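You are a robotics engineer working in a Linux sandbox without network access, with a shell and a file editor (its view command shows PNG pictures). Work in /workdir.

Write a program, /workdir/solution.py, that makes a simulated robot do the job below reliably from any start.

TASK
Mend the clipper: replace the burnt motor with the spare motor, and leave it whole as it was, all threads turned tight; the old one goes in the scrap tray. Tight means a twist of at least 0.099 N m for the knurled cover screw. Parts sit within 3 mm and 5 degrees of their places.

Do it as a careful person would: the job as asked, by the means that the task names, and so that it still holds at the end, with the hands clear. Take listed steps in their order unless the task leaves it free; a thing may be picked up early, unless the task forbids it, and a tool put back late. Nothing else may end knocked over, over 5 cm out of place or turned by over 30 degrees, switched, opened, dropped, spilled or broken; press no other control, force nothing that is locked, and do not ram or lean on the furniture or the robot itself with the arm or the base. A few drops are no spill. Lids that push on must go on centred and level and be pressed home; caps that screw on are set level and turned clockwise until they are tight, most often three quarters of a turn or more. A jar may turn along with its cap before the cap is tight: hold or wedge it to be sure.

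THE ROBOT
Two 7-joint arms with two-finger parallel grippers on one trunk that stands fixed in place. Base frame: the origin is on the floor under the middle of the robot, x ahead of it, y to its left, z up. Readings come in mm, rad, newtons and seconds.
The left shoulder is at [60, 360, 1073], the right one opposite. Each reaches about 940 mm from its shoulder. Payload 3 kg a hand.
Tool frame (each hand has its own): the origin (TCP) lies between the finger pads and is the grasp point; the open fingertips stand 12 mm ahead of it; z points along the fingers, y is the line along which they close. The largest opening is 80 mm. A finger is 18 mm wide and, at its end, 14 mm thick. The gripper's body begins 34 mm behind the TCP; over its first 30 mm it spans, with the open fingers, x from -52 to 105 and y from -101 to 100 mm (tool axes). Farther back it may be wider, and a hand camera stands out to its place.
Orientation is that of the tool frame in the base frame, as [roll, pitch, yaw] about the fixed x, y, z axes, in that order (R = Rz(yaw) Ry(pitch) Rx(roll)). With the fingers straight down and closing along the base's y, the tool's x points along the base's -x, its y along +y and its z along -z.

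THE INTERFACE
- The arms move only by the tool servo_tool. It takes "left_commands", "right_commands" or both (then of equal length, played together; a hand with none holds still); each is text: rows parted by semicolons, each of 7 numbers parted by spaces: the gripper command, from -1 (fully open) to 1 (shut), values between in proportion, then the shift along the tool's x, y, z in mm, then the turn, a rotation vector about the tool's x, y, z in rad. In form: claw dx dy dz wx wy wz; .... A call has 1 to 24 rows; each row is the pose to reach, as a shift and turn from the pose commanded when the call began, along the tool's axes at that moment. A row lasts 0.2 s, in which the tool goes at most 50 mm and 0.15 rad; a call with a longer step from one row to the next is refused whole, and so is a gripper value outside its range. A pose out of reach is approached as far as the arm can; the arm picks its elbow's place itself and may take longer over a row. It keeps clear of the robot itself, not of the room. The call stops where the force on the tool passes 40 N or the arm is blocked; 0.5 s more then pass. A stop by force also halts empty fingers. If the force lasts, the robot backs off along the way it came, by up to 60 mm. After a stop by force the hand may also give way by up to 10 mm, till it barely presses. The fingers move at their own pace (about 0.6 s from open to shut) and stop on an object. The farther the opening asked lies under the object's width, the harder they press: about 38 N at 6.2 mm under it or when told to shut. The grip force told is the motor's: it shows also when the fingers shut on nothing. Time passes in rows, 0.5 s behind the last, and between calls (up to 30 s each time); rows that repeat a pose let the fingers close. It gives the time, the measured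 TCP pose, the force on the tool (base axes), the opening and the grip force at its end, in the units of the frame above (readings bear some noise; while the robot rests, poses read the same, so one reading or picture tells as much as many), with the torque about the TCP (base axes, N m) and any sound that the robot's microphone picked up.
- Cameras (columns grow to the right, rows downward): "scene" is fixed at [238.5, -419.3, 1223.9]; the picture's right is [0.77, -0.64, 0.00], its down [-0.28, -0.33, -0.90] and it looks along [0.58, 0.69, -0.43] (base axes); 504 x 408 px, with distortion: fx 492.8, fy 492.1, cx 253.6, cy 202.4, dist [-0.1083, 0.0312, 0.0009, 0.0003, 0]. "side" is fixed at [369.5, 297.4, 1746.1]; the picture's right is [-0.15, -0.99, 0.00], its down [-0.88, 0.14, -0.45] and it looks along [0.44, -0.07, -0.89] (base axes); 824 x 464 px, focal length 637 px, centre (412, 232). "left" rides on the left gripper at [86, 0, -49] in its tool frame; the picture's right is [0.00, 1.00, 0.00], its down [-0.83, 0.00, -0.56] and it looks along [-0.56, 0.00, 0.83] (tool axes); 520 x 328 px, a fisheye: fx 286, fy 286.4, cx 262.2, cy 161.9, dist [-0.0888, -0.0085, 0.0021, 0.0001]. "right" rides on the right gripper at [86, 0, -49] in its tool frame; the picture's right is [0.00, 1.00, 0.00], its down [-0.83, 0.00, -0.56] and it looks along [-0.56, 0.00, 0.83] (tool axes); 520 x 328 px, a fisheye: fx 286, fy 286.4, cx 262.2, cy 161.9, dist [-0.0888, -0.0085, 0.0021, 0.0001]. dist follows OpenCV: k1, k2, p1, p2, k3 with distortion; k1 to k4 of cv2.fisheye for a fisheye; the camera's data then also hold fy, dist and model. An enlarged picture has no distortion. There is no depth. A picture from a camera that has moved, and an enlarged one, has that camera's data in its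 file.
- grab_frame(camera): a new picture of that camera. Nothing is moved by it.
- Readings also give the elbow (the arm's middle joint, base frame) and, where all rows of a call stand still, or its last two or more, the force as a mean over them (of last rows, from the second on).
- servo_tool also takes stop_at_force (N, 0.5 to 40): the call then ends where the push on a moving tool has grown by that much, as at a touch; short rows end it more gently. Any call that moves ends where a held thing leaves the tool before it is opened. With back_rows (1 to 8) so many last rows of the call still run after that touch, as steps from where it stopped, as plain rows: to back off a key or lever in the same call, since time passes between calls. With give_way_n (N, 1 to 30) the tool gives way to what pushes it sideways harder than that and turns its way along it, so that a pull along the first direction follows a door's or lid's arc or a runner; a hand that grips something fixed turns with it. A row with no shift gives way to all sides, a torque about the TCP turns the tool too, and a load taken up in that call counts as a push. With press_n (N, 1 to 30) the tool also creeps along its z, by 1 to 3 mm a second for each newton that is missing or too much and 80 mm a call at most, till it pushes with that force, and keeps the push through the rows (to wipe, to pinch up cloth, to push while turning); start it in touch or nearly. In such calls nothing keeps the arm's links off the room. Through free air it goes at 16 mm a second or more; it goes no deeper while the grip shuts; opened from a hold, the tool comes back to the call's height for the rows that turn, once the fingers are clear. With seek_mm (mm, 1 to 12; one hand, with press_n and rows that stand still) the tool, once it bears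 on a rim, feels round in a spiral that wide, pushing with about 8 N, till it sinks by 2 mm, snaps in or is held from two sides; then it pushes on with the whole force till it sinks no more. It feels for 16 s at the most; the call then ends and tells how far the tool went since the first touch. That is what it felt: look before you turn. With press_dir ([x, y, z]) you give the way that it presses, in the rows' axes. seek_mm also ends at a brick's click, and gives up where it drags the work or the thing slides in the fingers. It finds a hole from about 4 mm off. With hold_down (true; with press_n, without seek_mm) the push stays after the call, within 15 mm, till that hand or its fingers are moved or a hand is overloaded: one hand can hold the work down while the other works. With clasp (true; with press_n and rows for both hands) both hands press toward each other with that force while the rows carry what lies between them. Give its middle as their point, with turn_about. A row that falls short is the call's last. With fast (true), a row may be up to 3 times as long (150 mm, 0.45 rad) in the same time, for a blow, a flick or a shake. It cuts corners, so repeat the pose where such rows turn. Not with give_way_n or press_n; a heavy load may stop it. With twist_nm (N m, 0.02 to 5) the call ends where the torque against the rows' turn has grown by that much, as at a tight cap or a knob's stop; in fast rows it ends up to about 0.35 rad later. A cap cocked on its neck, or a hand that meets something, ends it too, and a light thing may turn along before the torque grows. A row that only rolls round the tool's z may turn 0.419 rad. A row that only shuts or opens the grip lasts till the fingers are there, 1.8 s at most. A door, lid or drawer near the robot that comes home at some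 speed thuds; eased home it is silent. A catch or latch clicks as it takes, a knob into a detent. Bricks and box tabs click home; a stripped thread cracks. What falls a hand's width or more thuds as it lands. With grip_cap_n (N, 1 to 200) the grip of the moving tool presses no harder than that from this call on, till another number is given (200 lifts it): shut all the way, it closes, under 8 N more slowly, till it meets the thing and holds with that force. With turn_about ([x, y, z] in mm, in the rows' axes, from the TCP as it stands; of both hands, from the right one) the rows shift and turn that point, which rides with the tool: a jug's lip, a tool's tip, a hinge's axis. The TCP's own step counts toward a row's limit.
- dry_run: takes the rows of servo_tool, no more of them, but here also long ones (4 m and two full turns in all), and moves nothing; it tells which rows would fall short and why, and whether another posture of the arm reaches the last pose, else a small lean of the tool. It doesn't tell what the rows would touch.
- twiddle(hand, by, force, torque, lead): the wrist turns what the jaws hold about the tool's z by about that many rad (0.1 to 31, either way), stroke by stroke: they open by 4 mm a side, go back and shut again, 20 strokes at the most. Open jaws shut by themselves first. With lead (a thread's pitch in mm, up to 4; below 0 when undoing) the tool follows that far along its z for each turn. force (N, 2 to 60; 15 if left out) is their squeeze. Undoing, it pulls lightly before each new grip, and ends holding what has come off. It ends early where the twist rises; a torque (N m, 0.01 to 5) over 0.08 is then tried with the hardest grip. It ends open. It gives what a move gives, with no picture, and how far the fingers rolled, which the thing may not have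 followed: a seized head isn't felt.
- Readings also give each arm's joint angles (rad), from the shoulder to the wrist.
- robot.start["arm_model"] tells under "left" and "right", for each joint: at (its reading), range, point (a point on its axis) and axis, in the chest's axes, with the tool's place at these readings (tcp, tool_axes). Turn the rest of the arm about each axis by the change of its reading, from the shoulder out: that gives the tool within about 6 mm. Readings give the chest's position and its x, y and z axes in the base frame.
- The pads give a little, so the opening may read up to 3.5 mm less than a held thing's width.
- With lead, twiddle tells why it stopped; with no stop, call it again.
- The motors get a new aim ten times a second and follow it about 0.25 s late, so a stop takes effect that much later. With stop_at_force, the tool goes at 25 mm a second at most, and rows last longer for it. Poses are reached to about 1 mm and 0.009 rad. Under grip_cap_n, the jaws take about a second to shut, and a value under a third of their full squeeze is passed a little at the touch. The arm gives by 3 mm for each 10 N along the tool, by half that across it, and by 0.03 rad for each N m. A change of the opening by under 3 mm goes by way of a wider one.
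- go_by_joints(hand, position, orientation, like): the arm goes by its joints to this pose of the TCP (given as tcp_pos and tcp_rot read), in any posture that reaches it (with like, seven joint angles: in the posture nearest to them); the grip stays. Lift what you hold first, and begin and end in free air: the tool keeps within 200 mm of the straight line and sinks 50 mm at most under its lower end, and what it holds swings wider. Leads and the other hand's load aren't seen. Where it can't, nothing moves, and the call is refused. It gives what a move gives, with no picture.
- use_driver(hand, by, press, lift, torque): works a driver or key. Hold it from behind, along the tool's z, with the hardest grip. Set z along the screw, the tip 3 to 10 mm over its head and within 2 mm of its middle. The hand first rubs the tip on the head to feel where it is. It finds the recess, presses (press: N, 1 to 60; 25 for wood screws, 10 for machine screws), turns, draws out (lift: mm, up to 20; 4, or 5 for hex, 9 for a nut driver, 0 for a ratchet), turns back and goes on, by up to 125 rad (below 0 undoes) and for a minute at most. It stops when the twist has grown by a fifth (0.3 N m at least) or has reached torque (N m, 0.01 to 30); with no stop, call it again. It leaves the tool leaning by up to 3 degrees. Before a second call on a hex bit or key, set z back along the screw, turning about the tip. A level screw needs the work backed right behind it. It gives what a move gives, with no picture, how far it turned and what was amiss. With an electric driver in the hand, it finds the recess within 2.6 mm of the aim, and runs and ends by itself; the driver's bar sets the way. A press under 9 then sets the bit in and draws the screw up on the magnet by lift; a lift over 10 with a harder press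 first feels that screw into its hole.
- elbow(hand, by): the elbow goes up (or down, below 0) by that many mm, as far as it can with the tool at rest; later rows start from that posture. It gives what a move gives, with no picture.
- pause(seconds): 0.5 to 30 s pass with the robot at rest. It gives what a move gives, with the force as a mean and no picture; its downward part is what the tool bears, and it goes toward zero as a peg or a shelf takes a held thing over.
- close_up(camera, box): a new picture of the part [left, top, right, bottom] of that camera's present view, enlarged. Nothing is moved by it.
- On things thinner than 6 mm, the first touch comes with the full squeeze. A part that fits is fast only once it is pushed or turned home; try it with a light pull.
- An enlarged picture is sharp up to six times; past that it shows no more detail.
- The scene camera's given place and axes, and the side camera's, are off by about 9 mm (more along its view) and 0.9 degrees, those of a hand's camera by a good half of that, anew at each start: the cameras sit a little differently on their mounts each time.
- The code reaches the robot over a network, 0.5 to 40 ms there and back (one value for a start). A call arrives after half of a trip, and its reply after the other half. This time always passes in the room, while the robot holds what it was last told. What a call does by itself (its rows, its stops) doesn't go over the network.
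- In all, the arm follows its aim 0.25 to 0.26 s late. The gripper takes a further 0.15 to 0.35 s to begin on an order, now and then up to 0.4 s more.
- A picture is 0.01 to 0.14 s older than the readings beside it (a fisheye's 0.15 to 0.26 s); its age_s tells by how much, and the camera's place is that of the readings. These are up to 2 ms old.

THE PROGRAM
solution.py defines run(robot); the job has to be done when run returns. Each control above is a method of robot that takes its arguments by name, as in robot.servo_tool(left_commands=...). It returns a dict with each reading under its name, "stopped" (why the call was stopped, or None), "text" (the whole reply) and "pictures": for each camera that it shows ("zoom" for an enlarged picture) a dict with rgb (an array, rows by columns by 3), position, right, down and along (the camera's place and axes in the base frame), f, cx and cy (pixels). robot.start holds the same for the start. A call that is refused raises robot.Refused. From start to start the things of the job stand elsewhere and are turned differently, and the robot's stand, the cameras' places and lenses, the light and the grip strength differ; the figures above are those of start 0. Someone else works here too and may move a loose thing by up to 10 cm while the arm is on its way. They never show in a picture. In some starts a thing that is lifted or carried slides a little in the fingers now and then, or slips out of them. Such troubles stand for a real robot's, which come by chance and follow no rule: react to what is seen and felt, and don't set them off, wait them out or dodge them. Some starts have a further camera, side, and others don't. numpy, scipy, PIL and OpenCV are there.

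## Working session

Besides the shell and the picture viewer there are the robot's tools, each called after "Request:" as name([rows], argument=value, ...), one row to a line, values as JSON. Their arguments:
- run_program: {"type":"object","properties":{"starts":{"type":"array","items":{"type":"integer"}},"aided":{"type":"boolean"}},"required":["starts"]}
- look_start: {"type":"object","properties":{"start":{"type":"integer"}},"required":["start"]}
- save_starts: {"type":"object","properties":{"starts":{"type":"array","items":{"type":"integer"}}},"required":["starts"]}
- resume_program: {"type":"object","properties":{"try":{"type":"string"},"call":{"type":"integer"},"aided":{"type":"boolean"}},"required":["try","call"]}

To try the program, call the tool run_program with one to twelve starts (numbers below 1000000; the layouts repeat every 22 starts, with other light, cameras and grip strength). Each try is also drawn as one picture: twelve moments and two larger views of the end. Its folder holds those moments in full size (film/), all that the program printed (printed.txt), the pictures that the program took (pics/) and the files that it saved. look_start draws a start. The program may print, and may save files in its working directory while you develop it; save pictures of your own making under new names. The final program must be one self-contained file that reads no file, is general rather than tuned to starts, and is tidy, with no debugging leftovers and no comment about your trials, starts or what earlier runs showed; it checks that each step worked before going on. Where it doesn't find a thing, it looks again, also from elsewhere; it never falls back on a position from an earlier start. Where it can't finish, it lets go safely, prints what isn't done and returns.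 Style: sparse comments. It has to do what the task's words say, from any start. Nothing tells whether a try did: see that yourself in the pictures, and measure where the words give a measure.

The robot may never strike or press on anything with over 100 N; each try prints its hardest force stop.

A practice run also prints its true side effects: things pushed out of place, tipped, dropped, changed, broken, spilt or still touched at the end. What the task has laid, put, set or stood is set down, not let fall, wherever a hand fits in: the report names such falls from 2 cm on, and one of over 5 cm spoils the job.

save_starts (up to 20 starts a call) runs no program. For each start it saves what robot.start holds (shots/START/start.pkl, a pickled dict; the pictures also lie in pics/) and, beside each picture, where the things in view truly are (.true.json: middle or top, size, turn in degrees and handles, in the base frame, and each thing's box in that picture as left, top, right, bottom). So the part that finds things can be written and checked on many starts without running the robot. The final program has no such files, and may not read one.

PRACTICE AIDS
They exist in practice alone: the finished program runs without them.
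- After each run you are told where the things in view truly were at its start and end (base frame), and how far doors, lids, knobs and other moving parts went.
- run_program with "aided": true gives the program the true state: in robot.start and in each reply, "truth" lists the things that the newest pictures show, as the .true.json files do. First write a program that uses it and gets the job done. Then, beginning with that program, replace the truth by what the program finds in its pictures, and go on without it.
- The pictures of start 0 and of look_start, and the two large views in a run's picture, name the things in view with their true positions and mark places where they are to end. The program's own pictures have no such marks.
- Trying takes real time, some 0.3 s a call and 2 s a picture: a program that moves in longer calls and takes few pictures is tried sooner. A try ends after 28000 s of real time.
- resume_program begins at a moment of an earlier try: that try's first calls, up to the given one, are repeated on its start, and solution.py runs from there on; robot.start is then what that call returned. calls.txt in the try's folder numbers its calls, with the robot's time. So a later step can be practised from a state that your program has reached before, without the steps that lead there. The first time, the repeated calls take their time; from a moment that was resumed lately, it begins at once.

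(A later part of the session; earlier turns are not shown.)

```bash
cd /workdir && sed -n 1,400p src/6_job.py
```

```text
# The job

PARKED = {'left': tool((450, 420, 1060), 0), 'right': tool((450, -420, 1060), 0)}
OVERVIEWS = [tool((x, y, 1080), yaw * DEG) for x, y, yaw in ((520, 250, 0), (520, -80, 0), (480, 80, 35), (480, 80, -35))]
HOVER, LIFTED_CLIPPER, TIGHT, AWKWARD = 55, 1.2, 0.14, 40
FINGERTIP, PATIENCE = 12.3, 7200
MOTOR_GAP = 2  # the fingers meet the clipper's rim with the motor this far above its seat
TRIALS = [(0, 0), (1.2, 0), (-1.2, 0), (0, 1.2), (0, -1.2), (2.4, 0), (-2.4, 0), (0, 0)]


def from_the_top(part, grip):
    yaws = np.arange(0, 360, 180 if part.turn else 15) + 90 * grip.axis[0]
    rolls, lifts = np.unique(np.linspace(-grip.roll, grip.roll, 5)), np.unique(np.linspace(0, grip.lift, 3))
    for yaw, pitch, roll, lift in grid(yaws, range(-40, 60, 10), rolls, lifts):
        lean = nudged(np.eye(4), [0, 0, 0, 50 * roll * DEG, 0, 0], part.middle)
        yield abs(pitch) / 2 + abs(roll) + 2 * lift, lean @ tool(grip.point + Z * lift, yaw * DEG, pitch * DEG)


def from_any_side(part, grip):
    face = grid(*[np.linspace(-h, h, 7) if h else [0] for h in grip.face])
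    rolls = np.unique(np.linspace(-grip.roll, grip.roll, 5))
    for y, angle, roll in itertools.product((grip.axis, -grip.axis), range(0, 360, 10), rolls):
        z = rot(y * angle * DEG) @ (X if y[2] else Z)
        R = rot(X * roll * DEG) @ np.array([np.cross(y, z), y, z]).T
        for back, aside in grid(range(0, 19, 3), (-5, 0, 5)):
            cover = (abs(face @ R + (aside, 0, back)) < (8.5, 20, 11)).all(1).mean()
            if cover > 0.2:
                yield (60 - 35 * cover + abs(roll) / 4 + abs(aside) + back / 2,
                       frame(grip.point - R @ (aside, 0, back), R))


@functools.cache
def grasps(part):
    """(cost, the tool's pose in the part's frame, grip), the plainest first."""
    found = [(grip.cost + cost, grasp, grip) for grip in part.grips
             for cost, grasp in (from_any_side if grip.face else from_the_top)(part, grip)
             if distance(moved(grasp, HAND_POINTS), part.boxes) > 5
             and (part is not CLAMP or distance(moved(grasp, finger_points(grip.width + 3)), part.boxes) > 1)]
    narrow = [(cost + 30, grasp, replace(grip, play=5)) for cost, grasp, grip in found]
    return sorted(found + narrow, key=rank)


class Job:
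    def __init__(self, robot):
        self.robot, self.bench = robot, Bench()
        self.left, self.right = self.arms = Arm(robot, 'left'), Arm(robot, 'right')
        self.spoilt = []  # tool poses at which something went wrong
        self.knocks = self.doubts = 0

    # Getting about

    def margin(self, arm, poses, floor=0):
        """The hand's least distance from all things and from a level floor mm over the mat."""
        if self.bench.z is None:
            return np.inf
        pts = arm.points()
        pts = np.array([moved(T, pts) for T in poses])
        return min(self.bench.clearance(pts).min(), pts[..., 2].min() - self.bench.z - floor)

    def park(self, arm):
        if gap(arm.pose, PARKED[arm.side])[0] > 20:
            self.cross(arm, PARKED[arm.side])
        if arm.wound_up:
            arm.unwind(PARKED[arm.side])

    def travel(self, arm, goal):
        if arm.reply['time_s'] > PATIENCE:
            raise Stuck('there were too many setbacks')
        for other in self.arms:
            if other is not arm or arm.wound_up:
                self.park(other)
        self.cross(arm, goal)

    def cross(self, arm, goal):
        """Goes up, over and down, as low and as straight as keeps the hand and its load clear of everything."""
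        start = arm.aim = arm.pose
        back = max(15 - self.bench.to_wall(arm.line(start, goal, 12), arm.points()), 0)
        for height in np.arange(min(start[2, 3], goal[2, 3]), 1150, 5):
            A, B = (shifted(T, Z * max(height - T[2, 3], 0)) for T in (start, goal))
            way = [A, A, shifted(A, -X * back), shifted(B, -X * back), B, B] if back else [A, A, B, B]
            if self.margin(arm, arm.path(way, 12), 20) > 14:
                break
        why = arm.follow([*way, goal], 22 if arm.part else 45)
        self.check_hold(arm)
        if why:
            self.spoilt += [goal] * 3
            self.knocks += 1
            raise (Stuck if self.knocks > 3 else Setback)(f'the {arm.side} arm was stopped on its way: {why}')

    def failures(self, T):
        return sum(off < 25 and turn < 0.25 for off, turn in (gap(T, S) for S in self.spoilt))

    def look(self, arm, p, half, distance, yaw=0, pitch=0):
        """A picture of p from about the given side, leaning as much as reach demands."""
        axis = np.cross(p - SHOULDER[arm.side], Z)
        for lean, more in grid(range(0, 56, 7), (0, 40, 80)):
            T = frame(p, rot(axis / norm(axis) * lean * DEG)) @ aimed_at(0 * Z, yaw * DEG, pitch * DEG, distance + more)
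            if (arm.reaches(T) and arm.spare_reach(T) > 10 and not self.failures(T)
                    and min(self.margin(arm, [T]), self.bench.to_wall([T], arm.points())) > 18):
                self.travel(arm, T)
                return arm.photo(p, half) if half else arm.photo()

    def look_round(self, p, half, distance):
        """Yields pictures of p from one side after another."""
        sides = (0, 0), (-90, 15), (-150, 0), (70, 10)
        return filter(None, (self.look(self.left, p, half, distance, *side) for side in sides))

    # Finding things

    def overview(self, T):
        self.travel(self.left, T)
        return self.left.photo()

    def survey(self):
        bench, views, best = self.bench, [], (0.0, None)
        for T in OVERVIEWS:
            views.append(self.overview(T))
            if len(views) == 1:
                learn_mat_hue(views[0])
            best = max(best, spot_clipper(views[-1]), key=rank)
            if len(views) > 1 and best[0] > 0.45:
                break
        if best[0] < 0.3:
            raise Stuck('the clipper was not found')
        self.place_clipper(best[1], views)
        close = []
        for side in ((250, 0, 0), (140, 60, 0), (170, 0, -20), (140, -90, 22), (210, -90, -10), (160, -160, 0)):
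            self.place_clipper(self.learn_camera(self.left, side, close, (30, 30, 30, 30))[1], views)
        level = shifted(bench.poses[BODY], Z * (self.feel_mat() - bench.z))
        score, body = calibrate(close, level, (30, 30, 0.05, 30))
        if score < 0.4:
            raise Stuck('the left camera does not show the clipper well enough')
        self.place_clipper(body, views)
        for part in (STAND, SPARE, TRAY):
            self.hunt(part, views)
        close = []
        for side in ((300, 60, -12), (260, 0, -12), (280, 110, -5), (170, 50, 0)):
            score, _ = self.learn_camera(self.right, side, close, (0.1, 0.1, 0.1, 0.1))
        if score < 0.4:
            raise Stuck('the right camera does not show the clipper well enough')

    def place_clipper(self, T, views):
        self.bench.z = T[2, 3]
        self.bench.poses.update({BODY: T, **{part: T @ frame(SEATS[part]) for part in (COVER, SCREW)}})
        self.bench.chart(views)

    def learn_camera(self, arm, side, views, play):
        """Adds a picture of the closed clipper to the views and calibrates the hand's camera on them."""
        body = self.bench.poses[BODY]
        view = self.look(arm, moved(body, (-2, 0, 52)), 55, *side)
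        if view:
            views.append(view)
            if not arm.mat_hue.any():
                learn_mat_hue(arm.photo())
        return calibrate(views, body, play) if views else (0.0, body)

    def feel_mat(self):
        """The mat's height by the touch of the fingertips."""
        bench, arm = self.bench, self.left
        far = norm(PLAN - bench.poses[BODY][:3, 3] * (1, 1, 0) - (-90, 150, 0), axis=2)
        spot = PLAN.reshape(-1, 3)[np.argmax(np.minimum(bench.room(None), 60) - far / 10)] + Z * (bench.z + FINGERTIP)
        arm.opening = 26
        self.travel(arm, tool(spot + Z * HOVER, heading(bench.poses[BODY])))
        T = tool(spot + Z * 9, heading(bench.poses[BODY]))
        arm.lower(T, 4, 4) or arm.settle(T, 0.5)
        touched = arm.lower(shifted(T, -Z * 18), 3, 1)
        height = arm.pose[2, 3] - FINGERTIP
        arm.rise(HOVER)
        if not touched or abs(height - bench.z) > 6:
            raise Setback('the mat is not felt where it was seen')
        return height

    def examine(self, part, p):
        """Looks closely for a part near p, and once more round a doubtful find. Returns (score, pose)."""
        bench, best = self.bench, (0.0, None)
        for _ in range(2):
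            sides = self.look_round(p, part.size / 2 + 25, 130 + part.size)
            views = list(itertools.islice(sides, 2))
            score, T = bench.identify(views, part, p, False) if views else best
            if views and part.grips and score < SURE:
                spots = bench.coloured_spots(views, part, p, 30)
                score, T = bench.identify(views + list(sides), part, spots[0], True) if spots else best
            best = max(best, (score, T), key=rank)
            if not FAINT < score < SURE or norm(moved(T, part.middle) - p) < 12:
                break
            p = moved(T, part.middle)
        return best

    def hunt(self, part, views=()):
        """Finds a part whose place is not known: on the mat, in the tray, on the clipper or in its stand."""
        bench, tried, finds = self.bench, [], [(FAINT if self.doubts < 2 else LIKELY, None)]
        last = bench.poses.pop(part, None)

        def near(p):
            tried.append(p)
            if sum(norm(p - q) < 20 for q in tried) < 3:
                finds.append(self.examine(part, p))
            return finds[-1][0] > LIKELY

        def on_bench(view, least=0.015):
            return view and any(map(near, bench.candidates(view, part, least)[:2]))

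        def where_it_was():
            p = moved(last, part.middle)
            return (bench.clearance(moved(last, part.skin)) < 3 and near(p)
                    or on_bench(self.look(self.left, np.r_[p[:2], bench.z], None, 260), 0.025))

        def at_work():
            if any(near(moved(T, part.middle)) for T in bench.homes(part)):
                return True
            body = bench.poses[BODY]
            p, reach = moved(body, (0, 0, 32)), abs(body[:3, :3]) @ (125, 60, 25)
            wide = list(itertools.islice(self.look_round(p, 115, 220), 3))
            return wide and any(map(near, bench.coloured_spots(wide, part, p, reach)))

        if not (any(map(on_bench, views)) or last is not None and (where_it_was() or part.grips and at_work())):
            any(on_bench(self.overview(T)) for T in OVERVIEWS)
        score, T = max(finds, key=rank)
        if T is None:
            raise Stuck(f'the {part.name} was not found')
        self.doubts += score < LIKELY
        if last is not None and part.turn == np.pi:
            T = min(T, T @ frame(R=rot(Z * np.pi)), key=lambda T: gap(T, last)[1])
        bench.poses[part] = T

    def confirm(self, part):
        """Sees whether a part still lies where it did, and finds it again if not."""
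        was = self.bench.poses[part]
        view = self.look(self.left, moved(was, part.middle), part.size / 2 + 30, 130 + part.size)
        if not (view and self.bench.recheck([view], part) and gap(was, self.bench.poses[part])[0] < 8):
            self.hunt(part)

    def inspect(self):
        """Looks at the open clipper from its side and from its end."""
        for sides in (((0, 5), (-90, 10)), ((40, 0), (-60, -10))):
            p = moved(self.bench.poses[BODY], (-15, 0, 25))
            views = [view for side in sides if (view := self.look(self.left, p, 90, 175, *side))]
            if views and self.bench.refit_clipper(views):
                return views
        raise Stuck('the open clipper is not seen where it was')

    # Places: lists of (cost, pose), the best first

    def seat(self, part):
        T = self.bench.poses[BODY] @ frame(SEATS[part])
        return self.alike(part, shifted(T, Z * {SCREW: THREAD, SPARE: MOTOR_GAP}.get(part, 0)))

    def stand(self, part):
        return self.alike(part, shifted(self.bench.poses[STAND], Z * 6))

    @staticmethod
    def alike(part, T):
        return [(0, T @ frame(R=rot(Z * yaw * DEG))) for yaw in range(0, 360, 360 if part.turn else 15)]

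    def tray(self, part):
        found, tray = [], self.bench.poses[TRAY]
        for extra, R in ((0, np.eye(3)), (25, self.where(part)[:3, :3])):
            for x, y, yaw in grid((-14, 0, 14), (-10, 0, 10), range(0, 360, 15)):
                T = part.resting(rot(Z * yaw * DEG) @ R, x, y, 4)
                if (abs(moved(T, part.pts)[:, :2]) < (44, 34)).all():
                    found.append((extra + np.hypot(x, y) / 2, tray @ T))
        return sorted(found, key=rank)

    def on_mat(self, part, near, arm, ways):
        """Free places round the point near, from which that arm can take the part again."""
        bench, found = self.bench, []
        room = bench.room(part)
        spots = PLAN[::6, ::6][room[::6, ::6] > 30]
        far = norm((spots - near)[:, :2], axis=1) / 15
        far += np.maximum(norm((spots - SHOULDER[arm.side])[:, :2], axis=1) - 760, 0)
        for (extra, R), turn in itertools.product(ways, range(-150, 181, 30)):
            T = part.resting(rot(Z * (heading(bench.poses[BODY]) + turn * DEG)) @ R, 0, 0, bench.z)
            free = room[cells(spots[:, None] + moved(T, part.skin))].min(1)
            cost = far + np.maximum(42 - free, 0) / 2 + np.where(free > 22, 0, np.inf)
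            # A part that lies on its side is easiest to right with its top toward the robot.
            cost += extra + (20 * T[0, 2] if extra else abs(turn) / 15)
            found += [(cost[i], shifted(T, spots[i])) for i in np.argsort(cost)[:3 if extra else 20]]
        return sorted((f for f in found if f[0] < np.inf), key=rank)

    def mat(self, part):
        return self.on_mat(part, self.bench.poses[BODY][:3, 3] + (-90, 210, 0), self.left, [(0, np.eye(3))])

    def between(self, part):
        """Places where a part can wait for another grasp or the other hand, as nearly upright as may be."""
        poses, R = self.bench.poses, self.where(part)[:3, :3]
        taker = self.right if part is BURNT and poses[TRAY][1, 3] < 0 else self.left
        length = np.eye(3)[np.argmax((part.hi - part.lo)[:2])]
        axes = [np.cross(R[2], Z) / np.sin(tilt(R))] if abs(R[2, 2]) < 0.9 else [length, -length]
        least = np.pi / 2 * (part is SCREW)
        leans = np.arange(least, max(tilt(R) - 0.2, least + 0.1), 0.2)
        ways = [(100 * lean, rot(axis * lean)) for lean in leans for axis in axes] + [(400, R)]
        return self.on_mat(part, poses[BODY][:3, 3] * (1, 0, 0) - (100, 0, 0), taker, ways)

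    # Planning

    @property
    def holder(self):
        return next((arm for arm in self.arms if arm.part), None)

    def where(self, part):
        return self.holder.pose @ inv(self.holder.grasp) if self.holder else self.bench.poses[part]

    def effort(self, arm, part, T, grip, overlap=0):
        """How awkward the tool pose T is for taking or leaving the part. overlap is how far the hand may reach
        into the rough outlines of other things."""
        if T[2, 2] > -0.45 or moved(T, finger_points(grip.width))[:, 2].min() < self.bench.z + 1.8:
            return np.inf
        way = T, shifted(T, Z * 40), T @ frame(-Z * HOVER)
        if not all(map(arm.reaches, way)):
            return np.inf
        fingers = self.bench.clearance(moved(T, finger_points(grip.width + grip.play)), [part])
        hand = min(self.bench.clearance(np.vstack([moved(S, HAND_POINTS) for S in way[::2]]), [part]),
                   self.bench.to_wall(way, HAND_POINTS))
        if min(fingers, hand) < -overlap:
            return np.inf
        return (3 * max(10 - hand, 0) - 20 * min(fingers, hand, 0) + max(15 - arm.spare_reach(T), 0)
                + 2 * abs(arm.split(T)[2]) + 20 * (1 + T[2, 2]) + 15 * self.failures(T))

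    def plan(self, part, goals, arms, overlap=0):
        """The cheapest (arm, grasp, grip, goal) that takes the part to one of the goals, and its cost."""
        best, least, holder = None, np.inf, self.holder
        ups = np.array([goal[2] for _, goal in goals]).reshape(-1, 4)
        for arm in arms:
            options = [(0, arm.grasp, arm.grip)] if arm is holder else [] if holder else grasps(part)
            for cost, grasp, grip in options:
                cost += 10 * (arm is self.right)
                if cost < least and not holder:
                    cost += self.effort(arm, part, self.bench.poses[part] @ grasp, grip, overlap)
                if cost >= least:
                    continue
                hand = moved(grasp, np.vstack([HAND_POINTS, finger_points(grip.width)]))
                above_mat = (ups[:, :3] @ hand.T).min(1) + ups[:, 3] > self.bench.z + 1.8
                for i in np.flatnonzero(above_mat & (ups @ grasp[:, 2] < -0.45)):
                    extra, goal = goals[i]
                    if cost + extra >= least:
                        break
                    total = cost + extra + self.effort(arm, part, goal @ grasp, grip)
                    if total < least:
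                        best, least = (arm, grasp, grip, goal), total
        return best, least

    def next_carry(self, part, place, detour):
        """The place to go to next, and the plan for it. detour is what a stop on the mat is reckoned to cost."""
        free = [self.left] if not self.holder and self.bench.fitted(part) else self.arms
        plan, cost = self.plan(part, place(part), free if place == self.tray else [self.left])
        if cost > 2 * detour:
            other, first = self.plan(part, self.between(part), free)
            if first + detour < cost:
                return self.between, other
        if not plan and not self.holder:
            if self.shove(part):
                self.hunt(part)
                raise Setback('it had to be pushed clear')
            place, (plan, _) = self.between, self.plan(part, self.between(part), free, overlap=6)
        if not plan:
            raise Stuck(f'no way to carry the {part.name} was found')
        return place, plan

    def shoves(self, arm, part):
        """Yields (merit, first tool pose, last tool pose) of straight pushes with the shut fingers."""
        bench, T = self.bench, self.bench.poses[part]
        skin, middle, room = moved(T, part.skin), moved(T, part.middle), bench.room(part)
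        hand = np.vstack([HAND_POINTS, finger_points(0)])
        least = min(bench.clearance(skin + Z * 2, [part]), 1) - 1
        heights = np.arange(3, min(np.ptp(skin[:, 2]) - 2, 13), 4.5)
        for way, turn, pitch, height, aside in grid(range(0, 360, 15), range(0, 360, 90), range(-36, 37, 18), heights, (0, -7, 7)):
            yaw = heading(bench.poses[BODY]) + way * DEG
            d, first = rot(Z * yaw) @ X, tool(0 * Z, yaw + turn * DEG, pitch * DEG)
            tips = moved(first, finger_points(0))
            reach = (tips[tips[:, 2] < tips[:, 2].min() + np.ptp(skin[:, 2])] @ d).max()
            first[:3, 3] = middle + d * (((skin - middle) @ d).min() - reach - 4) + np.cross(Z, d) * aside
            first[2, 3] = skin[:, 2].min() + height - tips[:, 2].min()
            for length in range(0, 200, 10):
                last, there = shifted(first, d * length), skin + d * max(length - 4, 0)
                if not (arm.reaches(last) and arm.reaches(shifted(last, Z * 40)) and bench.to_wall([last], hand) > 0
                        and bench.clearance(moved(last, hand), [part]) > 1 and bench.clearance(there + Z * 2, [part]) > least):
                    break
                gain = min(room[cells(there)].min(), 45) - room[cells(skin)].min()
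                if gain > 5:
                    yield gain - length / 10 - abs(pitch) / 5 - height / 3 - abs(aside) - 25 * self.failures(first), first, last

    def shove(self, part):
        """Pushes a part that cannot be taken where it lies toward the open mat, if there is a way."""
        for arm in self.arms:
            _, first, last = max(self.shoves(arm, part), key=rank, default=(0, None, None))
            if first is not None:
                self.spoilt.append(first)
                arm.opening = 0
                self.travel(arm, shifted(first, Z * 30))
                arm.settle(shifted(first, Z * 30))
                if not arm.lower(first, 3, 2):
                    self.bench.poses[part] = shifted(self.bench.poses[part], (last - first)[:3, 3])
                    arm.lower(last, 4, 4)
                arm.rise(40)
                arm.opening = 60
                return True

    def may_stay(self, part, place):
        """Whether a part on its way to a place has come to lie there, or somewhere that does as well."""
        bench = self.bench
```

```bash
cd /workdir && sed -n 400,760p src/6_job.py
```

```text
        bench = self.bench
        if place == self.tray:
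            return bench.in_tray(moved(bench.poses[part], part.middle))
        return not bench.fitted(part) if place == self.stand else bench.threaded(part)

    def bring(self, part, place):
        """Takes a part to a place, by way of the mat if one grasp will not do, and tries afresh after setbacks."""
        bench, detour = self.bench, AWKWARD / 2
        self.spoilt = []
        for _ in range(25):
            try:
                if not self.holder:
                    if part not in bench.poses:
                        self.hunt(part)
                    if self.may_stay(part, place):
                        return
                    if bench.threaded(part):
                        self.unscrew()
                way, (arm, grasp, grip, goal) = self.next_carry(part, place, detour)
                if not arm.part:
                    self.pick(arm, part, grasp, grip)
                self.put(arm, goal, way)
                if way == place:
                    return
                detour += AWKWARD
            except Misfit as setback:
                print(f'{part.name}: {setback}')
                detour = -1000
            except Setback as setback:
                print(f'{part.name}: {setback}')
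            if detour < 0 and not self.holder:
                detour = 2 * AWKWARD
                if place == self.seat:
                    self.inspect()
        raise Stuck(f'the {part.name} could not be put in its place')

    # Taking and leaving

    def check_hold(self, arm):
        if arm.part and arm.width < arm.grip.width - 7:
            part, arm.part = arm.part, None
            self.bench.poses[part] = arm.pose @ inv(arm.grasp)
            arm.jaws(60)
            self.hunt(part)
            raise Setback('it slipped from the fingers')

    def check_grasp(self, arm):
        """Sees how far the part has slid down in the fingers, and tells whether it is seen."""
        part = arm.part
        view = arm.photo(moved(self.where(part), part.middle), part.size / 2 + 18)
        view.hidden_by.pop()
        self.check_hold(arm)
        T = self.where(part)
        score, seen = match([view], part.solids, [shifted(T, -Z * 4)], 9, 1, (), (Z,), ())
        if score > 0.4 and gap(seen, T)[0] > 1.6:
            arm.grasp = inv(seen) @ arm.pose
        return score > 0.4

    def back_off(self, arm, part, T, why):
        """Gives up a grasp at the tool pose T and looks at the part afresh."""
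        self.spoilt.append(T)
        arm.go(arm.aim @ frame(-Z * HOVER))
        self.hunt(part)
        raise Setback(why)

    def take_hold(self, arm, part, grip):
        """Shuts the fingers on the part; its pose in the hand follows from the readings."""
        arm.jaws(0)
        if not grip.width - 5.5 < arm.width < grip.width + 2.5:
            arm.jaws(grip.width + grip.play)
            self.back_off(arm, part, arm.pose, 'the fingers did not close on it as they should')
        arm.part, arm.grasp, arm.grip = part, inv(self.bench.poses.pop(part)) @ arm.pose, grip

    def pick(self, arm, part, grasp, grip):
        bench, fitted = self.bench, self.bench.fitted(part)
        was = bench.poses[part]
        arm.opening = max(grip.width + grip.play, 36)
        self.travel(arm, was @ grasp @ frame(-Z * HOVER))
        if not bench.recheck([arm.photo(moved(was, part.middle), part.size / 2 + 25)], part, 5 if fitted else 24):
            self.spoilt.append(was @ grasp)
            self.hunt(part)
            raise Setback('it was not where it had been')
        if gap(was, bench.poses[part])[0] > 8 or (part.turn and gap(was, bench.poses[part])[1] > 0.15):
            raise Setback('it has moved')
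        T = bench.poses[part] @ grasp if part.turn else shifted(was @ grasp, (bench.poses[part] - was)[:3, 3])
        arm.opening, above = grip.width + grip.play, T @ frame(-Z * 24)
        arm.go(above)
        arm.settle(above, min(grip.play / 12, 1))
        if gap(arm.pose, above)[0] > 3:
            self.back_off(arm, part, T, 'the hand does not get to it')
        if not (arm.lower(T @ frame(-Z * 5), 4, 4) or arm.lower(T, 4, 1.3)):
            arm.settle(T, 0.8)
        elif gap(arm.pose, T)[0] > 3:
            self.back_off(arm, part, T, 'the fingers met something on their way down')
        self.take_hold(arm, part, grip)
        centred = (inv(grasp) @ arm.grasp)[:3, 3] * (1, 0, 1) if part.turn else (inv(T) @ arm.pose)[2, 3] * Z
        arm.grasp = grasp @ frame(centred)
        if fitted:
            self.draw_out(arm)
        arm.rise(20, 7)
        self.check_hold(arm)

    def draw_out(self, arm):
        """Lifts a part off its seat. If it snaps in, a slight twist braces the clipper in its jig."""
        start = arm.aim
        for way in (0, 1, -1, 1, -1)[arm.part is CLAMP:]:
            for _ in range(6 * abs(way)):
                arm.go(frame(arm.aim[:3, 3], rot(Z * way * 0.015) @ arm.aim[:3, :3]))
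                if abs(arm.read('moment')[2]) > 0.5:
                    break
            arm.rise(8, 0.7 if way else 2)
            arm.go(shifted(start, Z * 9))
            if arm.load() < LIFTED_CLIPPER:
                return
            arm.go(start, 2)
        self.let_go(arm)
        raise Setback('it does not come off the clipper')

    def let_go(self, arm):
        self.bench.poses[arm.part], arm.part = self.where(arm.part), None
        arm.jaws(arm.grip.width + arm.grip.play)
        arm.go(arm.aim @ frame(-Z * HOVER), 15)

    def height(self, arm, goal):
        """How far the held part is above its goal."""
        return (moved(self.where(arm.part), arm.part.middle) - moved(goal, arm.part.middle))[2]

    def insert(self, arm, goal):
        part = arm.part
        seated = 1.8 if part is SCREW else 2.4
        for offset in TRIALS[:3 if part is SCREW else None]:
            T = goal @ frame((*offset, 0)) @ arm.grasp
            above = shifted(T, Z * (14 if part is COVER else 11))
            arm.go(above, 5)
            arm.settle(above, 0.5)
            arm.lower(shifted(T, -Z * 6))
            self.check_hold(arm)
            if part is SCREW and self.height(arm, goal) > seated:
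                arm.seek()
            elif part is not SCREW and self.height(arm, goal) < 3:
                arm.lower(shifted(arm.aim, -Z * 5), 6, 1)
            self.check_hold(arm)
            if self.height(arm, goal) > seated:
                self.check_grasp(arm)
            if self.height(arm, goal) < seated:
                return
            arm.rise(above[2, 3] - arm.aim[2, 3], 4)
        arm.rise(20)
        raise (Setback if part is SCREW else Misfit)('it does not go down into its place')

    def set_down(self, arm, goal):
        arm.lower(shifted(goal, Z * 10) @ arm.grasp, 4, 4) or arm.lower(shifted(goal, -Z * 8) @ arm.grasp)
        self.check_hold(arm)
        allowed = 5 if self.height(arm, goal) < 5 or self.check_grasp(arm) else 11
        if self.height(arm, goal) > allowed:
            self.spoilt += [goal @ arm.grasp] * 3
            arm.rise(35)
            for other, T in list(self.bench.poses.items()):
                if not self.bench.fitted(other) and gap(T, goal)[0] < 130 + (other.size + arm.part.size) / 2:
                    self.confirm(other)
            raise Setback('something is in its way')

    def put(self, arm, goal, place):
        bench, part, snug = self.bench, arm.part, place in (self.seat, self.stand)
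        self.travel(arm, shifted(goal, Z * 30) @ arm.grasp)
        if gap(arm.pose, shifted(goal, Z * 30) @ arm.grasp)[0] > 8:
            self.spoilt.append(goal @ arm.grasp)
            raise Misfit('the hand does not get to its place')
        if place == self.tray:
            was = bench.poses[TRAY]
            if not bench.recheck([arm.photo(was[:3, 3], 85)], TRAY):
                self.hunt(TRAY)
                raise Setback('the tray was not where it had been')
            if gap(was, bench.poses[TRAY])[0] > 4 or gap(was, bench.poses[TRAY])[1] > 0.1:
                raise Setback('the tray has moved')
        if snug:
            self.check_grasp(arm)
            self.insert(arm, goal)
        else:
            self.set_down(arm, goal)
        self.let_go(arm)
        bench.poses[part] = goal = shifted(goal, -Z * MOTOR_GAP * (snug and part is SPARE))
        view = arm.photo(moved(goal, part.middle), part.size / 2 + 25)
        seen = tilt(goal) < 0.01 and bench.recheck([view], part, 6 if snug else 16)
        if not seen or place == self.seat and not bench.seated(part):
            self.hunt(part)
            raise Setback('it is not seen upright in its place')

    # The screw

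    def over_screw(self):
        """Sets the open fingers round the screw's head. Returns the grip point and the free range of yaw."""
        bench, arm = self.bench, self.left
        p = moved(bench.poses[SCREW], SCREW.grips[0].point)
        yaws = np.arange(-150, 111, 5) * DEG
        room = np.array([bench.clearance(moved(tool(p, yaw), HAND_POINTS), [SCREW]) if arm.reaches(tool(p, yaw)) else -99
                         for yaw in yaws])
        _, i, n = max((min(room[i:i + n + 1].min(), 15) + n / 2 - abs(yaws[i + n // 2]), i, n)
                      for n in range(12, 29, 2) for i in range(len(yaws) - n))
        if room[i:i + n + 1].min() < 0:
            raise Stuck('the hand has no room to turn the screw')
        arm.opening = 32
        self.travel(arm, tool(p + Z * HOVER, yaws[i + n // 2]))
        if not bench.recheck([arm.photo(p - Z * 10, 30)], SCREW, 6):
            raise Setback('the screw is not seen in the cover')
        p = moved(bench.poses[SCREW], SCREW.grips[0].point)
        T = tool(p, yaws[i + n // 2])
        arm.go(shifted(T, Z * 15))
        arm.settle(shifted(T, Z * 15), 0.8)
        if arm.lower(T, 4, 4) and gap(arm.pose, T)[0] > 3:
            self.back_off(arm, SCREW, T, 'the fingers met something on their way down to the screw')
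        return p, yaws[i], yaws[i + n]

    def leave_screw(self):
        self.left.jaws(32)
        self.left.rise(HOVER)

    def stroke(self, p, start, end, opening, **options):
        """Rolls the open hand to start, grips and turns toward end along the thread. Returns the angle turned."""
        arm = self.left

        def roll(opening, a, b, rise, **options):
            first, n = arm.aim, int(abs(b - a) / 0.38) + 1
            rows = [shifted(first, Z * rise * k / n) @ frame(R=rot(-Z * (b - a) * k / n)) for k in range(n + 1)]
            return arm.play([(opening, T) for T in rows], **options)

        roll(26, arm.split(arm.aim)[1], start, 0)
        if gap(arm.pose, tool(p, start))[0] > 0.9:
            arm.settle(tool(p, start), 0.7)
        why = roll(opening, start, end, (end - start) / (2 * np.pi) * PITCH, **options)
        if not 11 < arm.width < 18:
            self.leave_screw()
            raise Setback("the screw's head is not between the fingers")
        return arm.split(arm.pose)[1] - start, why

    def unscrew(self):
        arm = self.left
        p, low, high = self.over_screw()
        depth = np.clip((self.seat(SCREW)[0][1] - self.bench.poses[SCREW])[2, 3], 0, THREAD)
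        turns, enough = 0.0, depth / PITCH + 0.4
        while turns < 12:
            angle, _ = self.stroke(p + Z * min(turns * PITCH, depth), low, high, 0)
            turns += max(angle, 0.3) / (2 * np.pi)
            if turns > enough:
                start = arm.aim
                arm.rise(4, 2)
                if arm.load() < LIFTED_CLIPPER:
                    self.bench.poses[SCREW] = frame(arm.pose[:3, 3] - SCREW.grips[0].point)
                    self.take_hold(arm, SCREW, SCREW.grips[0])
                    arm.rise(20, 7)
                    return
                arm.go(start, 2)
                enough = turns + 0.7
        self.leave_screw()
        raise Stuck('the screw does not come out')

    def tighten(self):
        arm = self.left
        p, low, high = self.over_screw()
        turns, proofs = 0.0, 0
        while turns < 10 and proofs < 2:
            here = p - Z * min(turns * PITCH, THREAD)
            if not proofs:
                angle, why = self.stroke(here, high, low, 11, twist_nm=0.06)
                turns += max(-angle, 0.3) / (2 * np.pi)
            if proofs or why and turns > 4:
                arm.jaws(26)
                arm.go(tool(here, high))
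                arm.settle(tool(here, high), 0.6)
                arm.reply = self.robot.twiddle(hand=arm.side, by=1.0, force=30, torque=TIGHT, lead=PITCH)
                arm.aim, arm.opening = arm.pose, 26
                proofs = proofs + 1 if 'torque' in (arm.reply['stopped'] or '') else 0
        self.leave_screw()
        if proofs < 2:
            raise Stuck('the screw does not come tight')

    # The steps

    def take_off_cover(self):
        self.bring(COVER, self.mat)
        for part in (BURNT, YOKE, CLAMP):
            self.bench.poses[part] = self.bench.poses[BODY] @ frame(SEATS[part])

    def sits(self, part, views):
        """Whether a part is seen in its seat. One that should be there and is not gets looked for."""
        bench = self.bench
        if bench.fitted(part) and not (bench.seated(part) and bench.recheck(views, part, 2) and bench.seated(part)):
            self.hunt(part)
        return bench.seated(part)

    def fit_inside(self):
        """Fits the spare motor, the yoke and the clamp in turn, until all three are seen in their seats."""
        for _ in range(8):
            for part in set(INNER) - set(self.bench.poses):
                self.hunt(part)
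            views = self.inspect()
            todo = list(itertools.dropwhile(lambda part: self.sits(part, views), INNER))
            if not todo:
                return
            for later in filter(self.bench.fitted, todo[:0:-1]):
                self.bring(later, self.mat)
            self.bring(todo[0], self.seat)
        raise Stuck('the parts do not stay in their seats')

    def check_scrap(self):
        self.confirm(TRAY)
        self.confirm(BURNT)
        self.bring(BURNT, self.tray)

    def steps(self):
        def carry(part, place):
            return functools.partial(self.bring, part, place)

        return [('find the parts', self.survey),
                ('undo the screw', self.unscrew),
                ('put the screw in its stand', carry(SCREW, self.stand)),
                ('take off the cover', self.take_off_cover),
                ('look into the clipper', self.inspect),
                ('take out the clamp', carry(CLAMP, self.mat)),
                ('take out the yoke', carry(YOKE, self.mat)),
                ('put the burnt motor in the scrap tray', carry(BURNT, self.tray)),
                ('fit the spare motor, the yoke and the clamp', self.fit_inside),
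                ('put on the cover', carry(COVER, self.seat)),
                ('set the screw in', carry(SCREW, self.seat)),
                ('tighten the screw', self.tighten),
                ('see that the burnt motor is in the scrap tray', self.check_scrap)]

    def clear_hands(self):
        """Sets down what is still held and parks both hands."""
        if self.holder:
            self.holder.lower(shifted(self.holder.pose, -Z * 300), 3, 4)
            self.let_go(self.holder)
        for arm in self.arms:
            self.park(arm)


def run(robot):
    job = Job(robot)
    steps, setbacks = job.steps(), 0
    while steps:
        try:
            steps[0][1]()
            steps, setbacks = steps[1:], 0
        except (Setback, Stuck, robot.Refused) as trouble:
            print(f'{steps[0][0]}: {trouble}')
            setbacks += 1
            if isinstance(trouble, Stuck) or setbacks > 2:
                break
    try:
        job.clear_hands()
    except (Setback, Stuck, robot.Refused) as trouble:
        print(f'park the hands: {trouble}')
    print('Not done: ' + '; '.join(name for name, _ in steps) if steps else 'The clipper is mended.')
```

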